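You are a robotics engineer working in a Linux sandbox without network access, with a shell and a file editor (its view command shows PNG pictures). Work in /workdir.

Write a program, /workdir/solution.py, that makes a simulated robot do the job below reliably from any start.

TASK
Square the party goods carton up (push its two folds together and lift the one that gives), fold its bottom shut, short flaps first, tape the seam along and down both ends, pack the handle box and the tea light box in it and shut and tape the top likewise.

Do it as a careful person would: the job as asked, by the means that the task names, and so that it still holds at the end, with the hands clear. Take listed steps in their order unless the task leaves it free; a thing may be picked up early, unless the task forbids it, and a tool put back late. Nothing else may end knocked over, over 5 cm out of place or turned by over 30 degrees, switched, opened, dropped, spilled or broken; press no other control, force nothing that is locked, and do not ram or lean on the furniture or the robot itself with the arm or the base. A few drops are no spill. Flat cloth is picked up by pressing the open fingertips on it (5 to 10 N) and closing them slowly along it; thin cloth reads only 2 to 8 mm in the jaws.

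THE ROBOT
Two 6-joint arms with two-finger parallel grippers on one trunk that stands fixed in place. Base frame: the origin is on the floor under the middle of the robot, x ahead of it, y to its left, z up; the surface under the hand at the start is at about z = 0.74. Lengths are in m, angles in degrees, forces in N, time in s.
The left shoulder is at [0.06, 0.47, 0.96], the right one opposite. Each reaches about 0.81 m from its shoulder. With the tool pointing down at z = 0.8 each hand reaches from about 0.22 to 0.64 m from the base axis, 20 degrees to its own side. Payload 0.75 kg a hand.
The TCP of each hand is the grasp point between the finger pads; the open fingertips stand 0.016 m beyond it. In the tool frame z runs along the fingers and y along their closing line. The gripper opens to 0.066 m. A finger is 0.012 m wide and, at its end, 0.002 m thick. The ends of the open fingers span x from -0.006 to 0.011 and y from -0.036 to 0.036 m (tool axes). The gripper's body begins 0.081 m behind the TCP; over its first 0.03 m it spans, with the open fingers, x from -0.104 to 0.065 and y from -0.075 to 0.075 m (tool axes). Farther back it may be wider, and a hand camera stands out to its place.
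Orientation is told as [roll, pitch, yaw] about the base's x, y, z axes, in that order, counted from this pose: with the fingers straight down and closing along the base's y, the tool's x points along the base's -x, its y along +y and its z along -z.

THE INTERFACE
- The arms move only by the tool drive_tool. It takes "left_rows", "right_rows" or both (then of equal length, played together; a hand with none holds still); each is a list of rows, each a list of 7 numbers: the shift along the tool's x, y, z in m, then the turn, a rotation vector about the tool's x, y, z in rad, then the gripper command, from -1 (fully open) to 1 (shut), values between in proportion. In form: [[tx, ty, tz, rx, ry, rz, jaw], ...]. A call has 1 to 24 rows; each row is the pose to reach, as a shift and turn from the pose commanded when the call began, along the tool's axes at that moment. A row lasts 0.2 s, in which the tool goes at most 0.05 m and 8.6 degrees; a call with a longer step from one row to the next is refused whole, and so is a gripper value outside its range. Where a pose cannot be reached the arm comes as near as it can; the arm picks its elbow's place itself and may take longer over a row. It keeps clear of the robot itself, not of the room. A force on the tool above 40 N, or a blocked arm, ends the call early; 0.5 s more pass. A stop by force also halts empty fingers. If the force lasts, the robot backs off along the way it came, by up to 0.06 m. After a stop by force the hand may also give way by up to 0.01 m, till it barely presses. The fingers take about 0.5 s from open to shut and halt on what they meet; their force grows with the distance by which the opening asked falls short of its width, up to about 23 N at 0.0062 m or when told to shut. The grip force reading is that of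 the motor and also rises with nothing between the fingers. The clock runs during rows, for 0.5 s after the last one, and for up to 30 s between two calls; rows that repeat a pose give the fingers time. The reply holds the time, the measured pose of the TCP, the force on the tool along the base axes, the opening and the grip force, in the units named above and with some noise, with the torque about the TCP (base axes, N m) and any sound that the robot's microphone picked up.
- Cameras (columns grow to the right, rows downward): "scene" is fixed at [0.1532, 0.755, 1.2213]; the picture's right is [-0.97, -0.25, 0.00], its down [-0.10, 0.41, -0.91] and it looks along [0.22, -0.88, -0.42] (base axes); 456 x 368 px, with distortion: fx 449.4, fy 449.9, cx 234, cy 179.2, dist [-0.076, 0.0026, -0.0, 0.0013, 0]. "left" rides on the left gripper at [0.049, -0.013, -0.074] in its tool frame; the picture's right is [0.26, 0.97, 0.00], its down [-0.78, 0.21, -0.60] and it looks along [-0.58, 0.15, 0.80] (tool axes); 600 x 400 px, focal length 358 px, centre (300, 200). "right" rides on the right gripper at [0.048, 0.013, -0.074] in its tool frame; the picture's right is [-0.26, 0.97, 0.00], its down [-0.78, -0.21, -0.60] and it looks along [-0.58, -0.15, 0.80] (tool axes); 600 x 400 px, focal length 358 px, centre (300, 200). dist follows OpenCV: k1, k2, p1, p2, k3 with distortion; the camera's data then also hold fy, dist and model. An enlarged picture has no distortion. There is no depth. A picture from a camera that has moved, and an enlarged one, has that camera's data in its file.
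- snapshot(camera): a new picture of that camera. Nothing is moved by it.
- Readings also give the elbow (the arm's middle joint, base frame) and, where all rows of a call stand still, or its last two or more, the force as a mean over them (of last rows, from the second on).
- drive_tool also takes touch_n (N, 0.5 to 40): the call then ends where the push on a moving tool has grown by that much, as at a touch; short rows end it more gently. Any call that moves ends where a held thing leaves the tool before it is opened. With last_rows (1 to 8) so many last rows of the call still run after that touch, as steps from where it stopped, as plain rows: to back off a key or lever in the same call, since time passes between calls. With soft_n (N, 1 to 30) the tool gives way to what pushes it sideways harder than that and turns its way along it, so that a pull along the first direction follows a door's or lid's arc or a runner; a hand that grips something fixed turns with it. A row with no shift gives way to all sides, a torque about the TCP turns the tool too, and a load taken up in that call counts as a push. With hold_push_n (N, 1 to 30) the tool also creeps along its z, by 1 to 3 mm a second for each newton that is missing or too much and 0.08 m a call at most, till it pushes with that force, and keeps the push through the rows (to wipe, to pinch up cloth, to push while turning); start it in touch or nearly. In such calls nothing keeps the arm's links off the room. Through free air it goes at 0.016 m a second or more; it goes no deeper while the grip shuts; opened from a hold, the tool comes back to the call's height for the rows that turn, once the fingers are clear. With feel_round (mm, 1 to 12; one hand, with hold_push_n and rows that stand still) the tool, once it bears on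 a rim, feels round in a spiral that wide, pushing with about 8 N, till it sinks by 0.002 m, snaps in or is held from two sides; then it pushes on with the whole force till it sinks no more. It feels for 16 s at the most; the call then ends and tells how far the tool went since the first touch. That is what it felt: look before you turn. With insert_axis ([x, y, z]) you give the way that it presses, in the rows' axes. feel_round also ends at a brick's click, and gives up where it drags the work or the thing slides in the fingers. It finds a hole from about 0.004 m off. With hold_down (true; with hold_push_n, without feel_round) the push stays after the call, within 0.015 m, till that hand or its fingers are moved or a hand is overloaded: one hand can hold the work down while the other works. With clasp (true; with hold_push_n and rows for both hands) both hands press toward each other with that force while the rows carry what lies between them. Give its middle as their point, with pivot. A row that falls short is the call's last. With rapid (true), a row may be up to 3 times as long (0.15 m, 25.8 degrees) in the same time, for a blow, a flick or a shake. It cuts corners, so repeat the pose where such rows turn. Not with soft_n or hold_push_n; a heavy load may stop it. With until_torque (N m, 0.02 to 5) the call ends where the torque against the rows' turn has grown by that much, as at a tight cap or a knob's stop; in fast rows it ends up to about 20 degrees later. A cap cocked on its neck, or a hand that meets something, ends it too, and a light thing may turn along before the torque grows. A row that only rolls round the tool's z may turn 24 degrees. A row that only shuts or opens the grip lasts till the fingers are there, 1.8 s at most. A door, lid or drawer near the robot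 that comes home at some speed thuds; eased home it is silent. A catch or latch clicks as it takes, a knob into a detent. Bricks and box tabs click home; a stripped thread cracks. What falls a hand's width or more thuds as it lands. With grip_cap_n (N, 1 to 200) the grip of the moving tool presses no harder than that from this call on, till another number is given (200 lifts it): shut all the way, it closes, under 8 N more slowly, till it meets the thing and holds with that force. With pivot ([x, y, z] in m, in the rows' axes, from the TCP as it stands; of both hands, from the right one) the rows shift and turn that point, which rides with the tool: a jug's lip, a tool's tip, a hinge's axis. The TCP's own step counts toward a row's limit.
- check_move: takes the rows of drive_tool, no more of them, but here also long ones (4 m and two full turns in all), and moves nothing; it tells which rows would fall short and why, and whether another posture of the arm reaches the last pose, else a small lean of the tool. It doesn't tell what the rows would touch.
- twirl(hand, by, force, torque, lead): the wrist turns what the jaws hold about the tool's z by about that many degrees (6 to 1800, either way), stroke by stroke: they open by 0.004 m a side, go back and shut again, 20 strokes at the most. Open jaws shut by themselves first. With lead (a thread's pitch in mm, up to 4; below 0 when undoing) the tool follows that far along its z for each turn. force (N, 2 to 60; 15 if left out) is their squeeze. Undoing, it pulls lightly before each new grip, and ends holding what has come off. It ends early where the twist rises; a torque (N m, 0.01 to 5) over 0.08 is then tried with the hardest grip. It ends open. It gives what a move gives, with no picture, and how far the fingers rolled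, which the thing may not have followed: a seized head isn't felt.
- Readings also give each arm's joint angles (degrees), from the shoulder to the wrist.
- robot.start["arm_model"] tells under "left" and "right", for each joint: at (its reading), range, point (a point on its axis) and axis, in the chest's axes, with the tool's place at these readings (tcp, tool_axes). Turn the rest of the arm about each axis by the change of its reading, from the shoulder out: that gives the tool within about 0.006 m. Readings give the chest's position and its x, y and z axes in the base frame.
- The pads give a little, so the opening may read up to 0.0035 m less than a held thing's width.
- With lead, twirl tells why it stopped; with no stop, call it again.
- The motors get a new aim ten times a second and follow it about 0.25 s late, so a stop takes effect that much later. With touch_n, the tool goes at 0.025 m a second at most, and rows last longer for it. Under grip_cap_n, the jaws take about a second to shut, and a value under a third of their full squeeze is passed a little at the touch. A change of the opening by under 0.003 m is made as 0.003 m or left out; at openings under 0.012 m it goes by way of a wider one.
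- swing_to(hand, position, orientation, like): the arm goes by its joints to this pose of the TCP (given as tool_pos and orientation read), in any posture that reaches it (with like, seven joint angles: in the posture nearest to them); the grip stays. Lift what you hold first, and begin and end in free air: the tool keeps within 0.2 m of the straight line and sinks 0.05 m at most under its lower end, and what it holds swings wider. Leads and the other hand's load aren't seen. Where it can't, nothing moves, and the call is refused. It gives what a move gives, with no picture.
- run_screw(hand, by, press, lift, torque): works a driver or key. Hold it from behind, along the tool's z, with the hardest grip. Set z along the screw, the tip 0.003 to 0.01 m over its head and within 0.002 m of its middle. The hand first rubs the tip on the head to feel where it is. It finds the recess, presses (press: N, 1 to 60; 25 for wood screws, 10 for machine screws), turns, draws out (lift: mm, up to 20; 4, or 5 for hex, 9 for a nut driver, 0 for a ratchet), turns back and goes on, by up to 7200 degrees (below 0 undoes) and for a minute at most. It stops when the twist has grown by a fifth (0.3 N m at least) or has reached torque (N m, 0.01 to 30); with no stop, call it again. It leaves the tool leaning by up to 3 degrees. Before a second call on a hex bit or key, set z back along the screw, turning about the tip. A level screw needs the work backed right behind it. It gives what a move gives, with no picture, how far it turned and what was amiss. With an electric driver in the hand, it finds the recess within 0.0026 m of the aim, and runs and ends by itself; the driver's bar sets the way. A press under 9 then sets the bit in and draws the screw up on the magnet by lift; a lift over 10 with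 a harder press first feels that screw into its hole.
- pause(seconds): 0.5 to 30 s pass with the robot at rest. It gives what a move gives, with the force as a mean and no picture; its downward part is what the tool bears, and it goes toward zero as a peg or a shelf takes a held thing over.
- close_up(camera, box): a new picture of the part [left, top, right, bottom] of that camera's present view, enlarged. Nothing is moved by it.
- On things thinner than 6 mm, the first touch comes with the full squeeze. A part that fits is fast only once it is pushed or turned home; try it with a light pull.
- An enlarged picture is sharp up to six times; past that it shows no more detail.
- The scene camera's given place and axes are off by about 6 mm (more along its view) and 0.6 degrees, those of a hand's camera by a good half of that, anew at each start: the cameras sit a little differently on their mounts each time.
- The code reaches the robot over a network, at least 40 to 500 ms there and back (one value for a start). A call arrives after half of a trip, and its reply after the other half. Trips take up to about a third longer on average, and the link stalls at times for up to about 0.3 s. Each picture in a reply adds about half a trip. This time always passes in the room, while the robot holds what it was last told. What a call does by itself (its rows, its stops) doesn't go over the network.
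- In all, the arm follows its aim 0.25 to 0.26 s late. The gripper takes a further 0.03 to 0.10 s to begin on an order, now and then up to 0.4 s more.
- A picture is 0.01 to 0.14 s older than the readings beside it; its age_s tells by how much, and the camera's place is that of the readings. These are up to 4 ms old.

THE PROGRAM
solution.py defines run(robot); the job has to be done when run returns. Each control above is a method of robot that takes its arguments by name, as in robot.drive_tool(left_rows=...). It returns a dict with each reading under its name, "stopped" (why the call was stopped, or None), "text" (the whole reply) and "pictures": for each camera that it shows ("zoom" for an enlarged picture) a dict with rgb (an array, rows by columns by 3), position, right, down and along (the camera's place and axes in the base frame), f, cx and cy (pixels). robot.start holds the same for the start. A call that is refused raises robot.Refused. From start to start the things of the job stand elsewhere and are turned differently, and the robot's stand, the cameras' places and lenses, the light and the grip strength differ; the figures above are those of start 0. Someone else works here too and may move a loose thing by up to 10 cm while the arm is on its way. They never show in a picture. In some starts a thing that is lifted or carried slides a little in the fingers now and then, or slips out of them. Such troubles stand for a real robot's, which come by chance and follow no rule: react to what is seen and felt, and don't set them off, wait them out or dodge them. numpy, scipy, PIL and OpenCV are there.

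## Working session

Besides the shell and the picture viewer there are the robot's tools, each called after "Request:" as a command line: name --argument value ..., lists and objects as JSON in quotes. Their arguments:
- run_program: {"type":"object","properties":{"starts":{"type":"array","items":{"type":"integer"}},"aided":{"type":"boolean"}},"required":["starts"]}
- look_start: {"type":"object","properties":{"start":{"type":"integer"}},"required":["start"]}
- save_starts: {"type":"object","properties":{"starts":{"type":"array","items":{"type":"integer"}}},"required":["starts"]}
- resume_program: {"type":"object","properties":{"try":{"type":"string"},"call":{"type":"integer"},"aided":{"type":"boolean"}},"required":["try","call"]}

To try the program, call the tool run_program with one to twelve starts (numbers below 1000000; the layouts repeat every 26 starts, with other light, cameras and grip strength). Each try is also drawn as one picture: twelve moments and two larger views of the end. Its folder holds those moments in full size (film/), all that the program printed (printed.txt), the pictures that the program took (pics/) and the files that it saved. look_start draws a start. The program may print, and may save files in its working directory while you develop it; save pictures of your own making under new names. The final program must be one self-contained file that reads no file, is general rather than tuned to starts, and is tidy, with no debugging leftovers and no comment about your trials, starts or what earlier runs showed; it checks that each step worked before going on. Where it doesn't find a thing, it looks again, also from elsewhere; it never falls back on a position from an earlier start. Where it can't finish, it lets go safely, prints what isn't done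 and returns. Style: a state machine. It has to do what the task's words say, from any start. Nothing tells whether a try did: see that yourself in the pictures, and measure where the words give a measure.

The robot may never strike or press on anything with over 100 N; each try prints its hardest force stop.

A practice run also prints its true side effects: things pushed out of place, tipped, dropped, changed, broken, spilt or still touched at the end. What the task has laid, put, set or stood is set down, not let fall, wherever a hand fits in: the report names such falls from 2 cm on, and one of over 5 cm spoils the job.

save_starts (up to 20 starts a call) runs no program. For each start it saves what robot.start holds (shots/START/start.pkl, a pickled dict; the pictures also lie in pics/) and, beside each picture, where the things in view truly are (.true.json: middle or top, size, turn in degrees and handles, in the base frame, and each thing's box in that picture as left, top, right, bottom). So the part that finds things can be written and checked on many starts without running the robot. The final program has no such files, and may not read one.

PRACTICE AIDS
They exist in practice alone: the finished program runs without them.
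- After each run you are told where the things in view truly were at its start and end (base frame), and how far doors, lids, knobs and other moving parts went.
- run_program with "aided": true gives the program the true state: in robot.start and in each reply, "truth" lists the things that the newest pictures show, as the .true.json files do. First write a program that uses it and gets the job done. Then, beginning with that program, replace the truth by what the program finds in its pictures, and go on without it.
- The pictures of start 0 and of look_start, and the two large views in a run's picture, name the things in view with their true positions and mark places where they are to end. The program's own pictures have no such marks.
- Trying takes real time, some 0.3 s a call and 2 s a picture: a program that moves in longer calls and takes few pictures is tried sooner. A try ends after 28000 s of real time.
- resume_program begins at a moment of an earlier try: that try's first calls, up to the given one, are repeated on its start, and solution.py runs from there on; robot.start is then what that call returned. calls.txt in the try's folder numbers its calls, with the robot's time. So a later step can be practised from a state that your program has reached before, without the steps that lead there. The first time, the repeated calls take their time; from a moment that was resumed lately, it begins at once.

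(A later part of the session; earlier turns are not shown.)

Request:
run_program --starts '[13,7,19,3,0,21]' --aided true

```text
start 13: the program ran to its end; ended at 216 s after 128 calls; force stops 0; side effects: parcel right bottom is still touched; picture: runs/109_start13/film.png
truly, at the start (base frame, m): party goods carton middle [0.43, -0.03, 0.742], turned -90.0 degrees; handle box middle [0.366, 0.178, 0.759], turned 103.0 degrees; party goods carton inside top [0.375, -0.03, 0.828], turned -90.0 degrees; tea light box middle [0.586, 0.275, 0.758], turned 90.0 degrees; party goods carton back bottom flap middle [0.326, -0.2, 0.752], turned to 0.0 degrees (shut 90.0, open 0.0); party goods carton front bottom flap middle [0.326, -0.03, 0.742], turned to 0.0 degrees (shut 90.0, open 0.0); party goods carton left bottom flap middle [0.33, 0.005, 0.749], turned to 0.0 degrees (shut 90.0, open 0.0); party goods carton left wall middle [0.43, 0.005, 0.749], turned to 2.0 degrees (shut 90.0, open 0.0); party goods carton back wall middle [0.43, -0.2, 0.752], turned to 178.0 degrees (shut 90.0, open 0.0); party goods carton left top flap middle [0.53, 0.005, 0.749], turned to 0.0 degrees (shut 90.0, open 0.0); party goods carton back top flap middle [0.534, -0.2, 0.752], turned to 0.0 degrees (shut 90.0, open 0.0); party goods carton front top flap middle [0.534, -0.03, 0.742], turned to 0.0 degrees (shut 90.0, open 0.0)
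truly, at the end (base frame, m): party goods carton middle [0.415, -0.081, 0.742], turned -102.0 degrees; handle box middle [0.364, 0.315, 0.759], turned 174.0 degrees; tea light box middle [0.55, 0.319, 0.758], turned 175.0 degrees; party goods carton right wall middle [0.389, -0.204, 0.829], turned to 87.6 degrees (shut 90.0, open 0.0); party goods carton left wall middle [0.44, 0.035, 0.829], turned to 87.6 degrees (shut 90.0, open 0.0); party goods carton left bottom flap middle [0.342, 0.054, 0.829], turned to 1.5 degrees (shut 90.0, open 0.0); party goods carton right bottom flap middle [0.292, -0.183, 0.828], turned to 0.1 degrees (shut 90.0, open 0.0); party goods carton right top flap middle [0.487, -0.224, 0.828], turned to -0.0 degrees (shut 90.0, open 0.0); party goods carton left top flap middle [0.538, 0.014, 0.829], turned to 0.0 degrees (shut 90.0, open 0.0); party goods carton back wall middle [0.414, -0.088, 0.915], turned to 92.4 degrees (shut 90.0, open 0.0); party goods carton back bottom flap middle [0.312, -0.066, 0.915], turned to 0.1 degrees (shut 90.0, open 0.0); party goods carton front bottom flap middle [0.314, -0.059, 0.742], turned to 0.8 degrees (shut 90.0, open 0.0); party goods carton back top flap middle [0.516, -0.11, 0.915], turned to 0.1 degrees (shut 90.0, open 0.0); blue tape gun middle [0.454, -0.501, 0.769], turned 10.0 degrees; carton leaflet middle [0.814, -0.135, 0.873], turned -90.0 degrees
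truly, parts that move: party goods carton back bottom flap turns from 90 (shut) to 0 (open) degrees: 0 at the start, 0 to 0.1 on the way, 0.1 at the end; party goods carton front bottom flap turns from 90 (shut) to 0 (open) degrees: 0 at the start, 0 to 1.4 on the way, 0.8 at the end; party goods carton left bottom flap turns from 90 (shut) to 0 (open) degrees: 0 at the start, 0 to 1.5 on the way, 1.5 at the end; party goods carton left wall turns from 90 (shut) to 0 (open) degrees: 2 at the start, 2 to 129.8 on the way, 87.6 at the end; party goods carton back wall turns from 90 (shut) to 0 (open) degrees: 178 at the start, 50.2 to 178 on the way, 92.4 at the end; party goods carton left top flap turns from 90 (shut) to 0 (open) degrees: 0 at the start, 0 to 0 on the way, 0 at the end; party goods carton back top flap turns from 90 (shut) to 0 (open) degrees: 0 at the start, 0 to 0.1 on the way, 0.1 at the end; party goods carton front top flap turns from 90 (shut) to 0 (open) degrees: 0 at the start, 0 to 0 on the way, 0 at the end
stand_up: stopped in row 7 (left hand): the arm was blocked (hand on something outside)
stand_up: stopped in row 8 (left hand): the arm was blocked (hand on something outside)
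stand_up: stopped in row 9 (left hand): the arm was blocked (hand on something outside)
END bottom recover ['fold the bottom shut', 'tape the bottom', 'pack the handle box', 'pack the tea light box', 'fold the top shut', 'tape the top', 'put the tape gun back']

start 7: the program ran to its end; ended at 243 s after 138 calls; force stops 0; side effects: none; picture: runs/109_start7/film.png
truly, at the start (base frame, m): party goods carton middle [0.387, -0.025, 0.742], turned -90.0 degrees; handle box middle [0.359, 0.245, 0.759], turned -70.0 degrees; party goods carton inside top [0.332, -0.025, 0.828], turned -90.0 degrees; tea light box middle [0.573, 0.256, 0.758], turned 177.0 degrees; party goods carton left bottom flap middle [0.287, 0.011, 0.749], turned to 0.0 degrees (shut 90.0, open 0.0); party goods carton front bottom flap middle [0.283, -0.025, 0.742], turned to 0.0 degrees (shut 90.0, open 0.0); party goods carton back bottom flap middle [0.282, -0.194, 0.752], turned to 0.0 degrees (shut 90.0, open 0.0); party goods carton left wall middle [0.387, 0.01, 0.749], turned to 2.0 degrees (shut 90.0, open 0.0); party goods carton back wall middle [0.386, -0.195, 0.752], turned to 178.0 degrees (shut 90.0, open 0.0); party goods carton left top flap middle [0.487, 0.009, 0.749], turned to 0.0 degrees (shut 90.0, open 0.0); party goods carton front top flap middle [0.491, -0.026, 0.742], turned to 0.0 degrees (shut 90.0, open 0.0); party goods carton back top flap middle [0.49, -0.196, 0.752], turned to 0.0 degrees (shut 90.0, open 0.0)
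truly, at the end (base frame, m): party goods carton middle [0.305, 0.035, 0.886], turned -51.0 degrees; handle box middle [0.369, 0.281, 0.759], turned 4.0 degrees; party goods carton inside top [0.372, 0.089, 0.941], turned -51.0 degrees; tea light box middle [0.573, 0.256, 0.758], turned 177.0 degrees; party goods carton left bottom flap middle [0.313, 0.152, 0.986], turned to 2.7 degrees (shut 90.0, open 0.0); party goods carton front bottom flap middle [0.304, 0.034, 0.99], turned to -0.9 degrees (shut 90.0, open 0.0); party goods carton right bottom flap middle [0.462, -0.031, 0.986], turned to 7.5 degrees (shut 90.0, open 0.0); party goods carton left wall middle [0.312, 0.154, 0.886], turned to 66.8 degrees (shut 90.0, open 0.0); party goods carton back bottom flap middle [0.472, 0.083, 0.99], turned to -1.3 degrees (shut 90.0, open 0.0); party goods carton right wall middle [0.464, -0.037, 0.886], turned to 66.8 degrees (shut 90.0, open 0.0)
truly, parts that move: party goods carton left bottom flap turns from 90 (shut) to 0 (open) degrees: 0 at the start, -4.9 to 7 on the way, 2.7 at the end; party goods carton front bottom flap turns from 90 (shut) to 0 (open) degrees: 0 at the start, -1.5 to 0.6 on the way, -0.9 at the end; party goods carton back bottom flap turns from 90 (shut) to 0 (open) degrees: 0 at the start, -3.1 to 0.1 on the way, -1.3 at the end; party goods carton left wall turns from 90 (shut) to 0 (open) degrees: 2 at the start, 2 to 128 on the way, 66.8 at the end; party goods carton back wall turns from 90 (shut) to 0 (open) degrees: 178 at the start, 52 to 178 on the way, 113.2 at the end; party goods carton left top flap turns from 90 (shut) to 0 (open) degrees: 0 at the start, 0 to 0 on the way, 0 at the end; party goods carton front top flap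 turns from 90 (shut) to 0 (open) degrees: 0 at the start, 0 to 2.1 on the way, 0.6 at the end; party goods carton back top flap turns from 90 (shut) to 0 (open) degrees: 0 at the start, 0 to 2.4 on the way, 1 at the end
fold_short_flaps: the left hand cannot reach [0.267 0.22  1.095]
fold_short_flaps: the left hand cannot reach [0.262 0.221 1.095]
fold_short_flaps: the left hand cannot reach [0.262 0.22  1.095]
END bottom recover ['fold the bottom shut', 'tape the bottom', 'pack the handle box', 'pack the tea light box', 'fold the top shut', 'tape the top', 'put the tape gun back']

start 19: the program ran to its end; ended at 1394 s after 630 calls; force stops 1, the hardest at 40 N; side effects: tea light box was let fall 2 cm into its place; picture: runs/109_start19/film.png
truly, at the start (base frame, m): party goods carton middle [0.335, 0.013, 0.742], turned -95.0 degrees; handle box middle [0.359, 0.301, 0.759], turned 87.0 degrees; party goods carton inside top [0.281, 0.017, 0.828], turned -95.0 degrees; tea light box middle [0.482, 0.263, 0.758], turned 174.0 degrees; party goods carton left wall middle [0.338, 0.048, 0.749], turned to 2.0 degrees (shut 90.0, open 0.0); party goods carton front bottom flap middle [0.232, 0.021, 0.742], turned to 0.0 degrees (shut 90.0, open 0.0); party goods carton left bottom flap middle [0.239, 0.056, 0.749], turned to 0.0 degrees (shut 90.0, open 0.0); party goods carton back wall middle [0.322, -0.156, 0.752], turned to 178.0 degrees (shut 90.0, open 0.0); party goods carton back bottom flap middle [0.218, -0.148, 0.752], turned to 0.0 degrees (shut 90.0, open 0.0); party goods carton left top flap middle [0.438, 0.04, 0.749], turned to 0.0 degrees (shut 90.0, open 0.0); party goods carton front top flap middle [0.439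, 0.005, 0.742], turned to 0.0 degrees (shut 90.0, open 0.0); party goods carton back top flap middle [0.425, -0.165, 0.752], turned to 0.0 degrees (shut 90.0, open 0.0); cord end middle [0.241, 0.623, 0.746], turned 0.0 degrees
truly, at the end (base frame, m): party goods carton middle [0.289, -0.146, 0.805], turned 101.0 degrees; handle box middle [0.418, -0.131, 0.767], turned 106.0 degrees; party goods carton inside top [0.374, -0.129, 0.749], turned 101.0 degrees; tea light box middle [0.357, -0.157, 0.766], turned 105.0 degrees; party goods carton front top flap middle [0.29, -0.146, 0.908], turned to -0.4 degrees (shut 90.0, open 0.0); party goods carton left top flap middle [0.392, -0.209, 0.86], turned to 90.4 degrees (shut 90.0, open 0.0); party goods carton back top flap middle [0.463, -0.119, 0.906], turned to -1.1 degrees (shut 90.0, open 0.0); party goods carton left wall middle [0.398, -0.252, 0.803], turned to 92.0 degrees (shut 90.0, open 0.0); party goods carton right top flap middle [0.359, -0.055, 0.862], turned to 88.3 degrees (shut 90.0, open 0.0)
truly, parts that move: party goods carton left wall turns from 90 (shut) to 0 (open) degrees: 2 at the start, 2 to 135 on the way, 92 at the end; party goods carton front bottom flap turns from 90 (shut) to 0 (open) degrees: 0 at the start, -1.7 to 90.3 on the way, 89.3 at the end; party goods carton left bottom flap turns from 90 (shut) to 0 (open) degrees: 0 at the start, -2.9 to 156.6 on the way, 89.7 at the end; party goods carton back wall turns from 90 (shut) to 0 (open) degrees: 178 at the start, 45 to 178 on the way, 88 at the end; party goods carton back bottom flap turns from 90 (shut) to 0 (open) degrees: 0 at the start, -2.5 to 90.3 on the way, 89.3 at the end; party goods carton left top flap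 turns from 90 (shut) to 0 (open) degrees: 0 at the start, -1 to 148.8 on the way, 90.4 at the end; party goods carton front top flap turns from 90 (shut) to 0 (open) degrees: 0 at the start, -2.6 to 10.3 on the way, -0.4 at the end; party goods carton back top flap turns from 90 (shut) to 0 (open) degrees: 0 at the start, -10.2 to 3.3 on the way, -1.1 at the end
rips {'far': 6, 'top': 11, 'near': 4}
pack handle box 0.0018944460585440526 [-0.0149 -0.032   0.786 ]
pack: stopped in row 2 (left hand): the force on the tool passed its limit at 40 N (the readings are from after the stop)
pack tea light box 0.018976571485193272 [-0.0207  0.0211  0.7968]
fold_short_flaps: left hand out of reach, approached as far as the arm can: row 4 (row 4: joint 2 at its end (1 is at the shoulder)
END top None ['fold the top shut', 'tape the top']

start 3: the program ran to its end; ended at 313 s after 183 calls; force stops 0; side effects: none; picture: runs/109_start3/film.png
truly, at the start (base frame, m): party goods carton middle [0.53, -0.24, 0.742], turned -103.0 degrees; handle box middle [0.357, 0.129, 0.759], turned 51.0 degrees; party goods carton inside top [0.477, -0.227, 0.828], turned -103.0 degrees; tea light box middle [0.533, 0.037, 0.758], turned -1.0 degrees; party goods carton front bottom flap middle [0.429, -0.216, 0.742], turned to 0.0 degrees (shut 90.0, open 0.0); party goods carton left bottom flap middle [0.441, -0.183, 0.749], turned to 0.0 degrees (shut 90.0, open 0.0); party goods carton back bottom flap middle [0.39, -0.381, 0.752], turned to 0.0 degrees (shut 90.0, open 0.0); party goods carton right bottom flap middle [0.385, -0.416, 0.745], turned to -0.0 degrees (shut 90.0, open 0.0); party goods carton left wall middle [0.538, -0.206, 0.749], turned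 to 2.0 degrees (shut 90.0, open 0.0); party goods carton back wall middle [0.491, -0.405, 0.752], turned to 178.0 degrees (shut 90.0, open 0.0); party goods carton left top flap middle [0.635, -0.229, 0.749], turned to 0.0 degrees (shut 90.0, open 0.0); party goods carton front top flap middle [0.631, -0.264, 0.742], turned to 0.0 degrees (shut 90.0, open 0.0); party goods carton back top flap middle [0.592, -0.429, 0.752], turned to 0.0 degrees (shut 90.0, open 0.0)
truly, at the end (base frame, m): party goods carton middle [0.385, 0.214, 0.788], turned -151.0 degrees; handle box middle [0.37, 0.212, 0.759], turned 0.0 degrees; party goods carton inside top [0.358, 0.238, 0.884], turned -151.0 degrees; tea light box middle [0.556, 0.215, 0.758], turned 0.0 degrees; party goods carton left wall middle [0.451, 0.232, 0.87], turned to 57.7 degrees (shut 90.0, open 0.0); party goods carton left bottom flap middle [0.397, 0.313, 0.888], turned to 8.2 degrees (shut 90.0, open 0.0); party goods carton back bottom flap middle [0.255, 0.219, 0.943], turned to -1.9 degrees (shut 90.0, open 0.0); party goods carton back wall middle [0.306, 0.133, 0.918], turned to 122.3 degrees (shut 90.0, open 0.0); party goods carton left top flap middle [0.501, 0.148, 0.848], turned to 0.0 degrees (shut 90.0, open 0.0); party goods carton back top flap middle [0.358, 0.046, 0.895], turned to 0.0 degrees (shut 90.0, open 0.0); party goods carton front bottom flap middle [0.333, 0.302, 0.809], turned to -2.5 degrees (shut 90.0, open 0.0); party goods carton front top flap middle [0.437, 0.127, 0.765], turned to 1.4 degrees (shut 90.0, open 0.0); party goods carton right bottom flap middle [0.195, 0.2, 0.862], turned to 7.0 degrees (shut 90.0, open 0.0); party goods carton right wall middle [0.24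, 0.115, 0.836], turned to 57.7 degrees (shut 90.0, open 0.0); party goods carton right top flap middle [0.291, 0.032, 0.814], turned to 0.9 degrees (shut 90.0, open 0.0); blue tape gun middle [0.546, -0.678, 0.769], turned 31.0 degrees
truly, parts that move: party goods carton front bottom flap turns from 90 (shut) to 0 (open) degrees: 0 at the start, -5.3 to 0.2 on the way, -2.5 at the end; party goods carton left bottom flap turns from 90 (shut) to 0 (open) degrees: 0 at the start, 0 to 21.1 on the way, 8.2 at the end; party goods carton back bottom flap turns from 90 (shut) to 0 (open) degrees: 0 at the start, -5.5 to 0 on the way, -1.9 at the end; party goods carton right bottom flap turns from 90 (shut) to 0 (open) degrees: -0 at the start, -0.5 to 18.4 on the way, 7 at the end; party goods carton left wall turns from 90 (shut) to 0 (open) degrees: 2 at the start, 2 to 130.5 on the way, 57.7 at the end; party goods carton back wall turns from 90 (shut) to 0 (open) degrees: 178 at the start, 49.5 to 178 on the way, 122.3 at the end; party goods carton left top flap turns from 90 (shut) to 0 (open) degrees: 0 at the start, 0 to 0 on the way, 0 at the end; party goods carton front top flap turns from 90 (shut) to 0 (open) degrees: 0 at the start, 0 to 2.3 on the way, 1.4 at the end
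fold_short_flaps: the carton is not seen
fold_short_flaps: the carton is not seen
fold_short_flaps: the carton is not seen
END bottom recover ['fold the bottom shut', 'tape the bottom', 'pack the handle box', 'pack the tea light box', 'fold the top shut', 'tape the top', 'put the tape gun back']

start 0: the program ran to its end; ended at 325 s after 181 calls; force stops 0; side effects: none; picture: runs/109_start0/film.png
truly, at the start (base frame, m): party goods carton middle [0.271, -0.126, 0.742], turned -64.0 degrees; handle box middle [0.27, 0.193, 0.759], turned -99.0 degrees; party goods carton inside top [0.222, -0.15, 0.828], turned -64.0 degrees; tea light box middle [0.443, 0.113, 0.758], turned -46.0 degrees; party goods carton left wall middle [0.255, -0.094, 0.749], turned to 2.0 degrees (shut 90.0, open 0.0); party goods carton back wall middle [0.345, -0.279, 0.752], turned to 178.0 degrees (shut 90.0, open 0.0); party goods carton front top flap middle [0.364, -0.08, 0.742], turned to 0.0 degrees (shut 90.0, open 0.0); party goods carton left top flap middle [0.345, -0.051, 0.749], turned to 0.0 degrees (shut 90.0, open 0.0); party goods carton back top flap middle [0.438, -0.233, 0.752], turned to 0.0 degrees (shut 90.0, open 0.0); party goods carton left bottom flap middle [0.165, -0.138, 0.749], turned to 0.0 degrees (shut 90.0, open 0.0); party goods carton back bottom flap middle [0.252, -0.324, 0.752], turned to 0.0 degrees (shut 90.0, open 0.0)
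truly, at the end (base frame, m): party goods carton middle [0.468, 0.413, 0.742], turned -176.0 degrees; handle box middle [0.551, 0.213, 0.759], turned 3.0 degrees; tea light box middle [0.365, 0.212, 0.758], turned 4.0 degrees; party goods carton back top flap middle [0.395, 0.304, 0.895], turned to 0.6 degrees (shut 90.0, open 0.0); party goods carton back wall middle [0.388, 0.408, 0.896], turned to 118.0 degrees (shut 90.0, open 0.0); party goods carton left top flap middle [0.556, 0.319, 0.82], turned to 0.1 degrees (shut 90.0, open 0.0); party goods carton left wall middle [0.549, 0.419, 0.82], turned to 62.0 degrees (shut 90.0, open 0.0); party goods carton back bottom flap middle [0.381, 0.511, 0.897], turned to -2.0 degrees (shut 90.0, open 0.0); party goods carton right top flap middle [0.313, 0.303, 0.818], turned to -0.0 degrees (shut 90.0, open 0.0); party goods carton right wall middle [0.307, 0.402, 0.818], turned to 62.0 degrees (shut 90.0, open 0.0); party goods carton front top flap middle [0.475, 0.309, 0.742], turned to 0.7 degrees (shut 90.0, open 0.0); carton leaflet middle [0.694, -0.292, 0.873], turned -97.0 degrees; party goods carton right bottom flap middle [0.306, 0.502, 0.821], turned to 8.4 degrees (shut 90.0, open 0.0); blue tape gun middle [0.374, -0.638, 0.769], turned 13.0 degrees
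truly, parts that move: party goods carton left wall turns from 90 (shut) to 0 (open) degrees: 2 at the start, 2 to 131.8 on the way, 62 at the end; party goods carton back wall turns from 90 (shut) to 0 (open) degrees: 178 at the start, 48.2 to 178 on the way, 118 at the end; party goods carton front top flap turns from 90 (shut) to 0 (open) degrees: 0 at the start, -0.9 to 1.1 on the way, 0.7 at the end; party goods carton left top flap turns from 90 (shut) to 0 (open) degrees: 0 at the start, 0 to 0.1 on the way, 0.1 at the end; party goods carton back top flap turns from 90 (shut) to 0 (open) degrees: 0 at the start, 0 to 3.3 on the way, 0.6 at the end; party goods carton left bottom flap turns from 90 (shut) to 0 (open) degrees: 0 at the start, -2.5 to 15.9 on the way, 6.3 at the end; party goods carton back bottom flap turns from 90 (shut) to 0 (open) degrees: 0 at the start, -6.6 to 0.1 on the way, -2 at the end; party goods carton front bottom flap turns from 90 (shut) to 0 (open) degrees: 0 at the start, -4.3 to 1.4 on the way, -0.7 at the end
fold_short_flaps: the carton is not seen
fold_short_flaps: the carton is not seen
fold_short_flaps: the carton is not seen
END bottom recover ['fold the bottom shut', 'tape the bottom', 'pack the handle box', 'pack the tea light box', 'fold the top shut', 'tape the top', 'put the tape gun back']

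start 21: the program ran to its end; ended at 61 s after 44 calls; force stops 0; side effects: none; picture: runs/109_start21/film.png
truly, at the start (base frame, m): party goods carton middle [0.421, -0.072, 0.742], turned -70.0 degrees; handle box middle [0.527, 0.256, 0.759], turned -52.0 degrees; party goods carton inside top [0.37, -0.091, 0.828], turned -70.0 degrees; tea light box middle [0.654, 0.102, 0.758], turned 23.0 degrees; party goods carton front bottom flap middle [0.324, -0.108, 0.742], turned to 0.0 degrees (shut 90.0, open 0.0); party goods carton left wall middle [0.409, -0.039, 0.749], turned to 2.0 degrees (shut 90.0, open 0.0); party goods carton left bottom flap middle [0.315, -0.074, 0.749], turned to 0.0 degrees (shut 90.0, open 0.0); party goods carton back wall middle [0.48, -0.231, 0.752], turned to 178.0 degrees (shut 90.0, open 0.0); party goods carton back bottom flap middle [0.383, -0.267, 0.752], turned to 0.0 degrees (shut 90.0, open 0.0); party goods carton front top flap middle [0.518, -0.035, 0.742], turned to 0.0 degrees (shut 90.0, open 0.0); party goods carton left top flap middle [0.502, -0.004, 0.749], turned to 0.0 degrees (shut 90.0, open 0.0); party goods carton back top flap middle [0.578, -0.194, 0.752], turned to 0.0 degrees (shut 90.0, open 0.0); carton leaflet middle [0.78, -0.219, 0.873], turned -91.0 degrees
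truly, at the end (base frame, m): party goods carton middle [0.421, -0.072, 0.742], turned -70.0 degrees; handle box middle [0.37, 0.224, 0.759], turned -2.0 degrees; party goods carton inside top [0.37, -0.091, 0.828], turned -70.0 degrees; tea light box middle [0.654, 0.102, 0.758], turned 23.0 degrees; party goods carton front bottom flap middle [0.324, -0.108, 0.742], turned to 0.0 degrees (shut 90.0, open 0.0); party goods carton left bottom flap middle [0.315, -0.074, 0.749], turned to 0.0 degrees (shut 90.0, open 0.0); cord end middle [0.341, 0.573, 0.746], turned 0.0 degrees; party goods carton back bottom flap middle [0.383, -0.267, 0.752], turned to 0.0 degrees (shut 90.0, open 0.0); cord end middle [0.387, 0.573, 0.746], turned 180.0 degrees; party goods carton left wall middle [0.409, -0.039, 0.749], turned to 2.0 degrees (shut 90.0, open 0.0); party goods carton back wall middle [0.48, -0.231, 0.752], turned to 178.0 degrees (shut 90.0, open 0.0); party goods carton left top flap middle [0.502, -0.004, 0.749], turned to 0.0 degrees (shut 90.0, open 0.0); party goods carton front top flap middle [0.518, -0.035, 0.742], turned to 0.0 degrees (shut 90.0, open 0.0); party goods carton back top flap middle [0.578, -0.194, 0.752], turned to 0.0 degrees (shut 90.0, open 0.0); small bucket middle [0.56, 0.644, 0.794], turned -102.0 degrees
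truly, parts that move: party goods carton front bottom flap turns from 90 (shut) to 0 (open) degrees: 0 at the start, 0 to 0 on the way, 0 at the end; party goods carton left wall turns from 90 (shut) to 0 (open) degrees: 2 at the start, 2 to 2 on the way, 2 at the end; party goods carton left bottom flap turns from 90 (shut) to 0 (open) degrees: 0 at the start, 0 to 0 on the way, 0 at the end; party goods carton back wall turns from 90 (shut) to 0 (open) degrees: 178 at the start, 178 to 178 on the way, 178 at the end; party goods carton back bottom flap turns from 90 (shut) to 0 (open) degrees: 0 at the start, 0 to 0 on the way, 0 at the end; party goods carton front top flap turns from 90 (shut) to 0 (open) degrees: 0 at the start, 0 to 0 on the way, 0 at the end; party goods carton left top flap turns from 90 (shut) to 0 (open) degrees: 0 at the start, 0 to 0 on the way, 0 at the end; party goods carton back top flap turns from 90 (shut) to 0 (open) degrees: 0 at the start, 0 to 0 on the way, 0 at the end
make_room: the tea light box cannot be moved out of the way
make_room: the tea light box cannot be moved out of the way
make_room: the tea light box cannot be moved out of the way
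END bottom recover ['square the carton up', 'fold the bottom shut', 'tape the bottom', 'pack the handle box', 'pack the tea light box', 'fold the top shut', 'tape the top', 'put the tape gun back']
```

```bash
cd /workdir; for s in 7 3 0 13; do echo "--- $s"; sed -n '/square_up/,$p' runs/109_start$s/log.txt | cut -c1-210 | head -32; done
```

```text
--- 7
== [37] bottom square_up t=53
span 0.0092
gave 0.0202514614924309
== [59] bottom stand_up t=98
   [63] lying (414 -17 68.9)err(-4 2 -0.1) open 66 lw=66 sup 0.91
span -0.0052
span -0.0095
== [72] bottom check_standing t=128
   [76] stands True sup 0.88 0.40
== [76] bottom loosen_flaps t=133
   [80] standing (387 -36 96.1) skew -8 short [3. 2.] long [ 1. -0.] | lw=82 sup 0.91
flap 0.0026
flap 0.0029
== [90] bottom loosen_flaps t=164
   [94] standing (390 -51 92.7) skew -4 short [9. 6.] long [ 4. -1.] | lbf=4 lw=86 rbf=6 sup 0.91
flap 0.0029
flap 0.0029
== [107] bottom loosen_flaps t=197
   [111] standing (392 -49 92.4) skew -3 short [6. 4.] long [ 4. -0.] | lw=87 rbf=4 sup 0.91
== [111] bottom fold_short_flaps t=201
   [115] standing (392 -49 92.4) skew -3 short [6. 4.] long [ 3. -1.] | lw=87 rbf=4 sup 0.91 0.90 0.73
== [123] bottom fold_short_flaps t=226
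   [128] standing (393 62 128.4)err(5 3 -0.6) skew -23 short [ 2. 10.] long [-1. -0.] | lbf=3 lw=67 rbf=8 sup 0.88 0.69 0.65
   !! ('the left hand cannot reach [0.267 0.22  1.095]',) [('fold_short_flaps', 1768), ('break_short_flaps', 1096), ('break_creases', 1079), ('swing', 317)]
fold_short_flaps: the left hand cannot reach [0.267 0.22  1.095]
== [128] bottom recover t=233
   left [0.2851 0.2492 1.2276] [38.1, -7.2, 0.0, 65.9, 10.7, 110.6, -36.8] [0.2, -0.8, -4.0] 0.0658
   right [ 0.2868 -0.3503  1.2292] [16.8, -15.9, 0.0, 74.4, 15.6, 114.5, -55.6] [0.6, 2.0, -2.7] 0.0658
== [129] bottom fold_short_flaps t=236
   [133] standing (388 63 128.6) skew -23 short [ 4. 10.] long [-0. -1.] | lbf=3 lw=67 rbf=8 sup 0.85 0.83 0.67
   !! ('the left hand cannot reach [0.262 0.221 1.095]',) [('fold_short_flaps', 1768), ('break_short_flaps', 1096), ('break_creases', 1079), ('swing', 317)]
fold_short_flaps: the left hand cannot reach [0.262 0.221 1.095]
--- 3
== [77] bottom square_up t=125
span 0.0108
gave 0.01995574958585622
== [97] bottom stand_up t=169
   [101] lying (395 -99 84.6)err(-3 -4 -0.4) open 71 lw=72 sup 0.89
span 0.0094
span 0.0086
== [110] bottom check_standing t=199
   [114] stands True sup 0.86 0.35
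== [114] bottom loosen_flaps t=204
   [118] standing (371 -44 93.1) skew -5 short [2. 4.] long [0. 1.] | lw=84 sup 0.86
flap 0.0024
flap 0.0024
== [128] bottom loosen_flaps t=236
   [132] standing (396 -52 91.6) skew -2 short [3. 7.] long [-0.  1.] | lbf=6 lw=88 rbf=6 sup 0.84
== [132] bottom fold_short_flaps t=240
   [136] standing (396 -52 91.6) skew -2 short [4. 7.] long [-1.  1.] | lbf=6 lw=88 rbf=6 sup 0.83 0.82 0.70
== [144] bottom fold_short_flaps t=266
   [149] standing UNSEEN sup 0.06 0.07 0.06
   [153] standing UNSEEN sup 0.03 0.05 0.06
   [157] standing UNSEEN sup 0.08 0.09 0.08
fold_short_flaps: the carton is not seen
== [157] bottom recover t=282
   left [0.4753 0.2398 1.1508] [18.6, 27.8, 0.0, 35.7, 27.6, 112.1, -74.5] [-13.2, 3.9, -8.7] 0.0658
   right [ 0.4747 -0.4414  1.1485] [-7.1, 20.2, 0.0, 48.7, 26.8, 118.2, -100.1] [-10.3, 1.6, -7.8] 0.066
== [158] bottom fold_short_flaps t=286
   [162] standing UNSEEN sup 0.08 0.07 0.05
   [166] standing UNSEEN sup 0.04 0.05 0.06
   [170] standing UNSEEN sup 0.08 0.09 0.08
fold_short_flaps: the carton is not seen
== [170] bottom recover t=297
   left [0.4759 0.2396 1.1517] [18.7, 27.9, 0.0, 35.3, 27.5, 112.2, -74.3] [-13.3, 3.7, -8.8] 0.0658
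--- 0
== [74] bottom square_up t=124
span 0.0071
gave 0.014724241042120945
== [95] bottom stand_up t=170
   [99] lying (391 -128 92.2)err(1 -16 0.2) open 59 lw=68 sup 0.78
span -0.0021
span 0.002
== [108] bottom check_standing t=203
   [112] stands True sup 0.75 0.46
== [112] bottom loosen_flaps t=208
   [116] standing (375 -40 92.0) skew -3 short [0. 4.] long [-1.  1.] | lw=86 sup 0.81
flap 0.0026
flap 0.0029
== [126] bottom loosen_flaps t=242
   [130] standing (400 -54 91.7) skew 0 short [-12.   7.] long [-7. -1.] | lbf=4 lw=90 rbf=6 sup 0.72
== [130] bottom fold_short_flaps t=246
   [134] standing (401 -52 91.9) skew 0 short [39.  8.] long [-5.  0.] | lbf=4 lw=90 rbf=6 sup 0.73 0.77 0.62
== [142] bottom fold_short_flaps t=272
   [147] standing UNSEEN sup 0.06 0.05 0.06
   [151] standing UNSEEN sup 0.06 0.06 0.08
   [155] standing UNSEEN sup 0.08 0.06 0.08
fold_short_flaps: the carton is not seen
== [155] bottom recover t=290
   left [0.4844 0.2598 1.1199] [14.1, 24.4, 0.0, 49.4, 31.5, 104.9, -81.9] [-12.2, 2.7, -4.8] 0.0654
   right [ 0.4816 -0.4445  1.1464] [-7.5, 22.2, 0.0, 46.0, 27.5, 119.1, -100.3] [-11.9, 1.8, -7.5] 0.0659
== [156] bottom fold_short_flaps t=295
   [160] standing UNSEEN sup 0.06 0.04 0.03
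   [164] standing UNSEEN sup 0.06 0.06 0.09
   [168] standing UNSEEN sup 0.06 0.07 0.07
fold_short_flaps: the carton is not seen
== [168] bottom recover t=307
   left [0.4841 0.2595 1.118 ] [14.1, 24.0, 0.0, 50.5, 31.3, 104.2, -82.1] [-10.0, 3.2, -4.9] 0.0654
--- 13
== [66] bottom square_up t=102
span 0.0102
gave 0.0191182060042841
== [86] bottom stand_up t=145
   [90] lying (400 -12 88.9)err(-1 -5 -0.1) open 66 lw=66 sup 0.92
   !! ('stopped in row 7 (left hand): the arm was blocked (hand on something outside)',) [('stand_up', 1744), ('roll', 1001), ('drive', 303)]
stand_up: stopped in row 7 (left hand): the arm was blocked (hand on something outside)
== [94] bottom recover t=160
   left [0.4028 0.1064 0.8582] [25.8, 45.1, 0.0, 111.0, 115.3, 80.1, -114.7] [1.3, -0.6, -1.3] 0.0658
   right [ 0.3812 -0.1895  0.856 ] [14.3, 42.4, 0.0, 122.0, 105.4, 86.9, -120.0] [-0.3, -0.3, -0.3] 0.0658
== [99] bottom check_standing t=170
   [103] stands False sup 0.40 0.93
== [103] bottom stand_up t=172
   [107] lying (406 -34 83.1)err(-4 -1 -0.9) open 71 lw=70 sup 0.91
   !! ('stopped in row 8 (left hand): the arm was blocked (hand on something outside)',) [('stand_up', 1744), ('roll', 1001), ('drive', 303)]
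stand_up: stopped in row 8 (left hand): the arm was blocked (hand on something outside)
== [111] bottom recover t=188
   left [0.4144 0.089  0.8548] [26.0, 48.7, 0.0, 101.2, 108.2, 80.0, -107.2] [0.3, -0.1, 0.0] 0.0658
   right [ 0.368  -0.203   0.8535] [13.6, 40.8, 0.0, 129.3, 110.1, 86.9, -126.1] [0.2, 0.4, 1.0] 0.0658
== [116] bottom check_standing t=198
   [120] stands False sup 0.33 0.93
== [120] bottom stand_up t=199
   [124] lying (410 -52 80.1)err(-5 -0 -0.9) open 70 lw=70 sup 0.92
   !! ('stopped in row 9 (left hand): the arm was blocked (hand on something outside)',) [('stand_up', 1744), ('roll', 1001), ('drive', 303)]
stand_up: stopped in row 9 (left hand): the arm was blocked (hand on something outside)
== [128] bottom recover t=216
   left [0.4247 0.0693 0.8557] [27.3, 51.4, 0.0, 93.8, 105.8, 79.6, -102.4] [1.2, -1.1, -0.6] 0.0658
   right [ 0.3648 -0.2201  0.8527] [11.2, 40.4, 0.0, 133.0, 111.4, 87.8, -128.8] [-0.8, -0.3, 0.8] 0.0658
END bottom recover ['fold the bottom shut', 'tape the bottom', 'pack the handle box', 'pack the tea light box', 'fold the top shut', 'tape the top', 'put the tape gun back']
```

View /workdir/runs/109_start7/film.png

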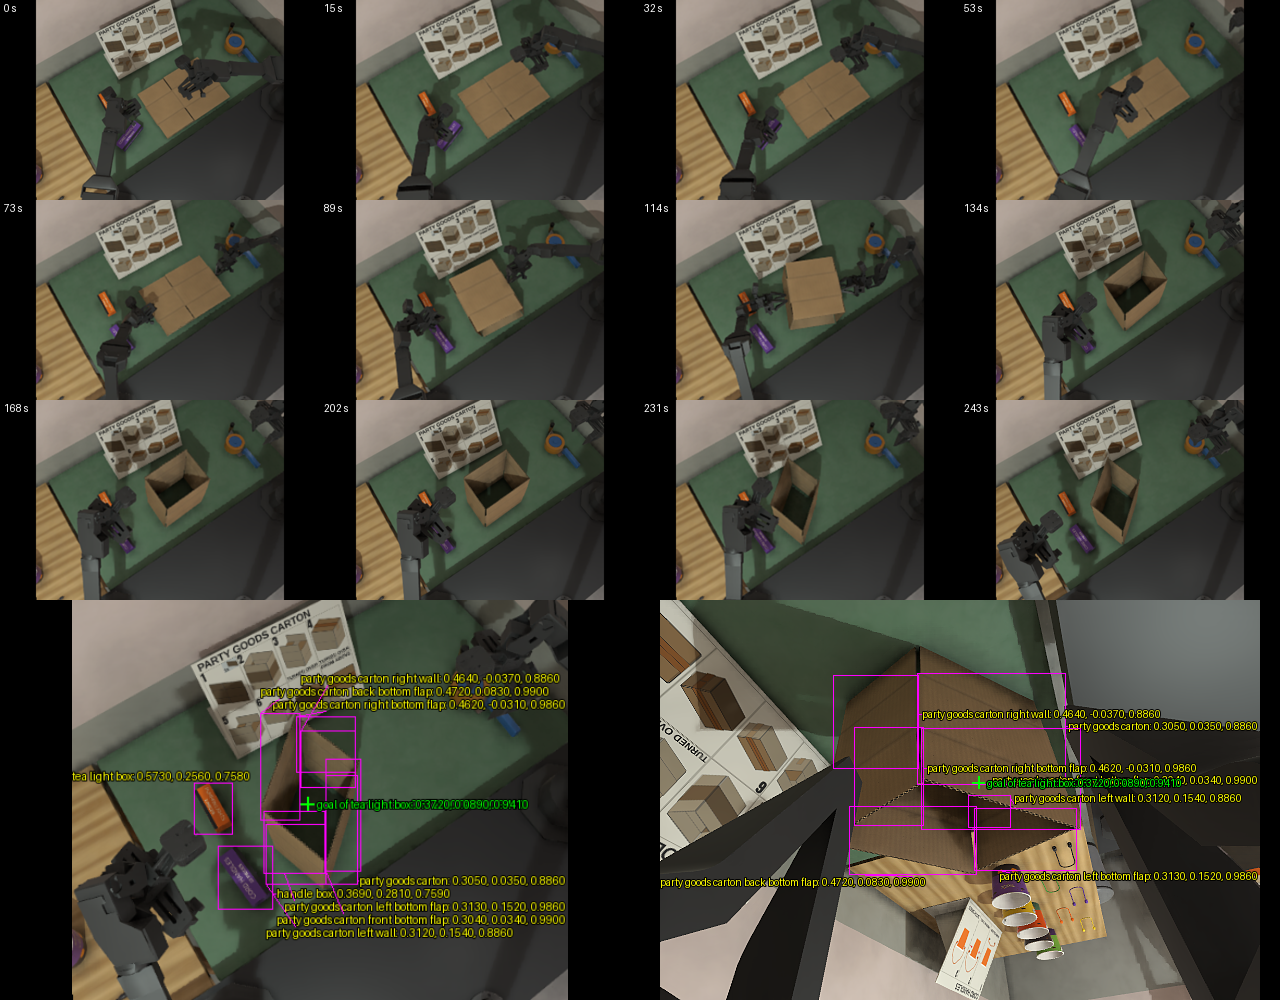

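```bash
cd /workdir; for s in 3 0 7; do echo "--- $s"; grep "break_" runs/109_start$s/trace.txt | head -9 | cut -c1-200; done; echo; grep "loosen" runs/109_start3/trace.txt | cut -c1-200; echo; grep -n "roll:" runs/109_start13/trace.txt | head -5 | cut -c1-200; sed -n 995,1003p solution.py;  grep "break_" runs/109_start19/trace.txt | head -9 | cut -c1-200
```

```text
--- 3
[137] break_creases:1079 l (362 140 1117) d(-1 2 6) F(1 0 4) w66 r (377 -247 1112) d(-2 -0 3) F(0 0 2) w66   
[138] break_creases:1079 l (389 137 1095) d(-2 2 7) F(1 0 3) w66 r (400 -239 1091) d(-2 0 2) F(1 -1 2) w66   
[139] break_creases:1080 l (392 113 1012) d(1 -0 6) F(0 -0 4) w66 r (401 -215 1009) d(0 2 3) F(-1 2 2) w66   
[140] break_creases:1081 l (391 114 1006) d(1 -0 7) F(0 -1 3) w66 r (400 -217 1006) d(0 2 4) F(-1 1 3) w66   
[141] break_creases:1082 l (390 84 1017) d(-2 3 3) F(-5 4 0) w66 r (397 -171 988) d(-2 -0 2) F(-6 -3 2) w66   
[142] break_creases:1084 l (400 50 971) d(7 4 8) F(2 2 4) w66   
[143] break_creases:1085 r (402 -134 990) d(4 -4 8) F(1 -3 6) w66   
[144] break_short_flaps:1097 l (392 83 1064) d(-0 0 -11) F(1 -1 -6) w66 r (400 -186 1065) d(1 1 -9) F(1 1 -4) w66   
--- 0
[135] break_creases:1079 l (367 140 1116) d(-1 3 5) F(1 -0 3) w65 r (383 -247 1111) d(-1 0 2) F(2 0 4) w66   
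[136] break_creases:1079 l (393 137 1094) d(-2 2 5) F(-1 1 3) w65 r (406 -238 1093) d(-1 0 5) F(1 0 4) w66   
[137] break_creases:1080 l (396 115 1011) d(1 1 5) F(0 0 3) w65 r (405 -216 1011) d(-1 1 5) F(1 1 2) w66   
[138] break_creases:1081 l (395 113 1006) d(0 0 5) F(-0 0 4) w65 r (406 -216 1005) d(-1 2 4) F(1 0 2) w66   
[139] break_creases:1082 l (394 83 1015) d(-3 2 0) F(-6 3 1) w65 r (402 -171 988) d(-2 -1 2) F(-6 -2 1) w66   
[140] break_creases:1084 l (403 51 965) d(6 5 2) F(3 1 2) w65   
[141] break_creases:1085 r (406 -133 987) d(3 -3 5) F(0 -2 3) w66   
[142] break_short_flaps:1097 l (398 84 1062) d(1 1 -13) F(0 -2 -6) w65 r (404 -186 1063) d(-1 1 -11) F(0 2 -5) w66   
--- 7
[116] break_creases:1079 l (357 141 1116) d(-1 1 5) F(-0 -0 3) w66 r (375 -244 1112) d(-1 -0 2) F(0 0 2) w66   
[117] break_creases:1079 l (383 139 1091) d(-1 1 2) F(2 -1 4) w66 r (398 -236 1090) d(-2 -1 2) F(1 -0 2) w66   
[118] break_creases:1080 l (384 115 1009) d(-0 -2 4) F(1 -1 3) w66 r (398 -212 1009) d(-0 2 3) F(1 1 2) w66   
[119] break_creases:1081 l (386 116 1006) d(1 -2 4) F(2 -2 3) w66 r (399 -215 1006) d(-0 2 4) F(1 0 3) w66   
[120] break_creases:1082 l (385 85 1014) d(-1 1 -1) F(-4 3 1) w66 r (395 -169 988) d(-2 -1 2) F(-6 -2 2) w66   
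[121] break_creases:1084 l (389 50 967) d(1 1 4) F(2 -0 2) w66   
[122] break_creases:1085 r (396 -130 986) d(1 -3 3) F(-3 -3 2) w66   
[123] break_short_flaps:1097 l (386 87 1061) d(-0 1 -13) F(1 -1 -4) w66 r (396 -184 1066) d(-1 0 -9) F(1 1 -3) w66   

[119] loosen_short_flaps:1051 l (364 88 1090) d(-1 2 6) F(-1 1 2) w66 r (377 -175 1088) d(-1 -1 5) F(1 0 3) w66   
[120] loosen_short_flaps:1052 l (365 86 1084) d(-0 2 7) F(-1 1 2) w66 r (378 -173 1083) d(-1 -0 4) F(1 -0 4) w66   
[121] loosen_short_flaps:1053 l (365 76 1004) d(-0 0 7) F(0 -1 4) w66 r (379 -165 1004) d(-0 -0 4) F(0 0 3) w66   
[122] loosen_short_flaps:1054 l (365 75 1003) d(-1 -0 5) F(1 -3 6) w2 r (380 -166 1004) d(1 -0 4) F(0 0 5) w2   
[123] loosen_short_flaps:1057 l (391 76 1004) d(-4 1 3) F(-5 8 -1) w2 r (393 -164 1004) d(-3 2 2) F(-4 -6 -1) w2   
[124] loosen_short_flaps:1061 l (393 101 1003) d(-2 -4 3) F(3 -9 7) w2 r (396 -138 1004) d(-0 -2 1) F(-2 -4 -1) w2   
[125] loosen_short_flaps:1061 l (394 46 1003) d(-2 1 3) F(-4 8 -2) w2 r (396 -192 1004) d(-0 4 2) F(3 6 6) w2   
[126] loosen_short_flaps:1063 l (391 67 1003) d(-5 -8 6) F(4 -11 9) w2 r (398 -172 1004) d(3 -6 4) F(-3 -7 3) w2   
[127] loosen_short_flaps:1064 l (391 67 1003) d(-5 -8 6) F(3 -4 2) w66 r (399 -172 1004) d(3 -6 5) F(1 -1 -1) w66   
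[128] loosen_short_flaps:1065 l (394 84 1073) d(-1 -1 -11) F(0 -1 -5) w66 r (395 -173 1075) d(-0 2 -9) F(0 1 -4) w66   

67:[91] roll:998 l (385 156 1048) d(-1 -0 5) F(-1 -1 3) w66 r (376 -251 1048) d(-1 0 4) F(2 -0 2) w66   
68:[92] roll:999 l (384 125 851) d(-0 -0 4) F(-5 1 4) w66 r (378 -219 850) d(0 2 3) F(-3 -2 5) w66   
69:[93] roll:1000 l (394 95 854) d(10 9 6) F(-5 10 8) w65 r (382 -186 853) d(4 -5 5) F(-5 -7 5) w66   
70:[94] roll:1001 l (401 90 856) d(50 42 5) F(1 -1 -1) w66 r (379 -173 854) d(24 -28 5) F(-0 -0 -0) w66 stopped in row 7 (left hand): the arm was blocked (hand on something outside); the commanded pos
78:[108] roll:998 l (407 141 1047) d(-3 0 4) F(0 1 3) w66 r (357 -264 1046) d(-3 -1 3) F(1 -1 3) w66   
        def tips():
            return np.mean([arms.tip(hand)[2] for hand in HANDS])

        arms.swing(**{hand: palm(hand, start, start_z + 0.2, 0, 0.08) for hand in HANDS})
        arms.both(lambda hand: palm(hand, start, start_z + 0.004, 0, 0.05))
        arms.both(lambda hand: palm(hand, start, start_z + 0.004, 0, 0.01), step=0.012)
        arms.both(lambda hand: clasp(hand, start, start_z + 0.004, 0), step=0.01, hold=2)
        self.check_clasp(half)
        sag = tips() - start_z - height(0)
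[136] break_creases:1079 l (356 142 1115) d(-0 1 3) F(2 -1 3) w66 r (387 -244 1113) d(-1 -2 4) F(0 -1 3) w66   
[137] break_creases:1079 l (380 139 1092) d(-1 -0 4) F(1 -0 3) w66 r (411 -234 1092) d(-2 -0 4) F(1 0 3) w66   
[138] break_creases:1080 l (386 117 1010) d(3 -1 4) F(1 -1 3) w66 r (410 -210 1009) d(-1 2 3) F(-2 0 2) w66   
[139] break_creases:1081 l (383 118 1005) d(3 -0 3) F(1 -1 3) w66 r (410 -211 1005) d(-2 3 3) F(-2 0 3) w66   
[140] break_creases:1082 l (383 87 1013) d(-3 2 -2) F(-7 4 -0) w66 r (406 -167 989) d(-1 -1 3) F(-5 -3 2) w66   
[141] break_creases:1084 l (390 48 971) d(1 -3 8) F(4 -2 9) w66   
[142] break_creases:1085 r (409 -130 991) d(5 -5 9) F(-1 -5 7) w66   
[143] break_short_flaps:1097 l (385 87 1061) d(-0 -0 -13) F(-0 -1 -5) w66 r (408 -181 1067) d(-1 1 -8) F(1 1 -3) w66   
[149] break_creases:1079 l (332 129 1112) d(0 -2 -5) F(7 -5 4) w66 r (390 -250 1116) d(-0 -1 3) F(-1 -1 2) w66   
```

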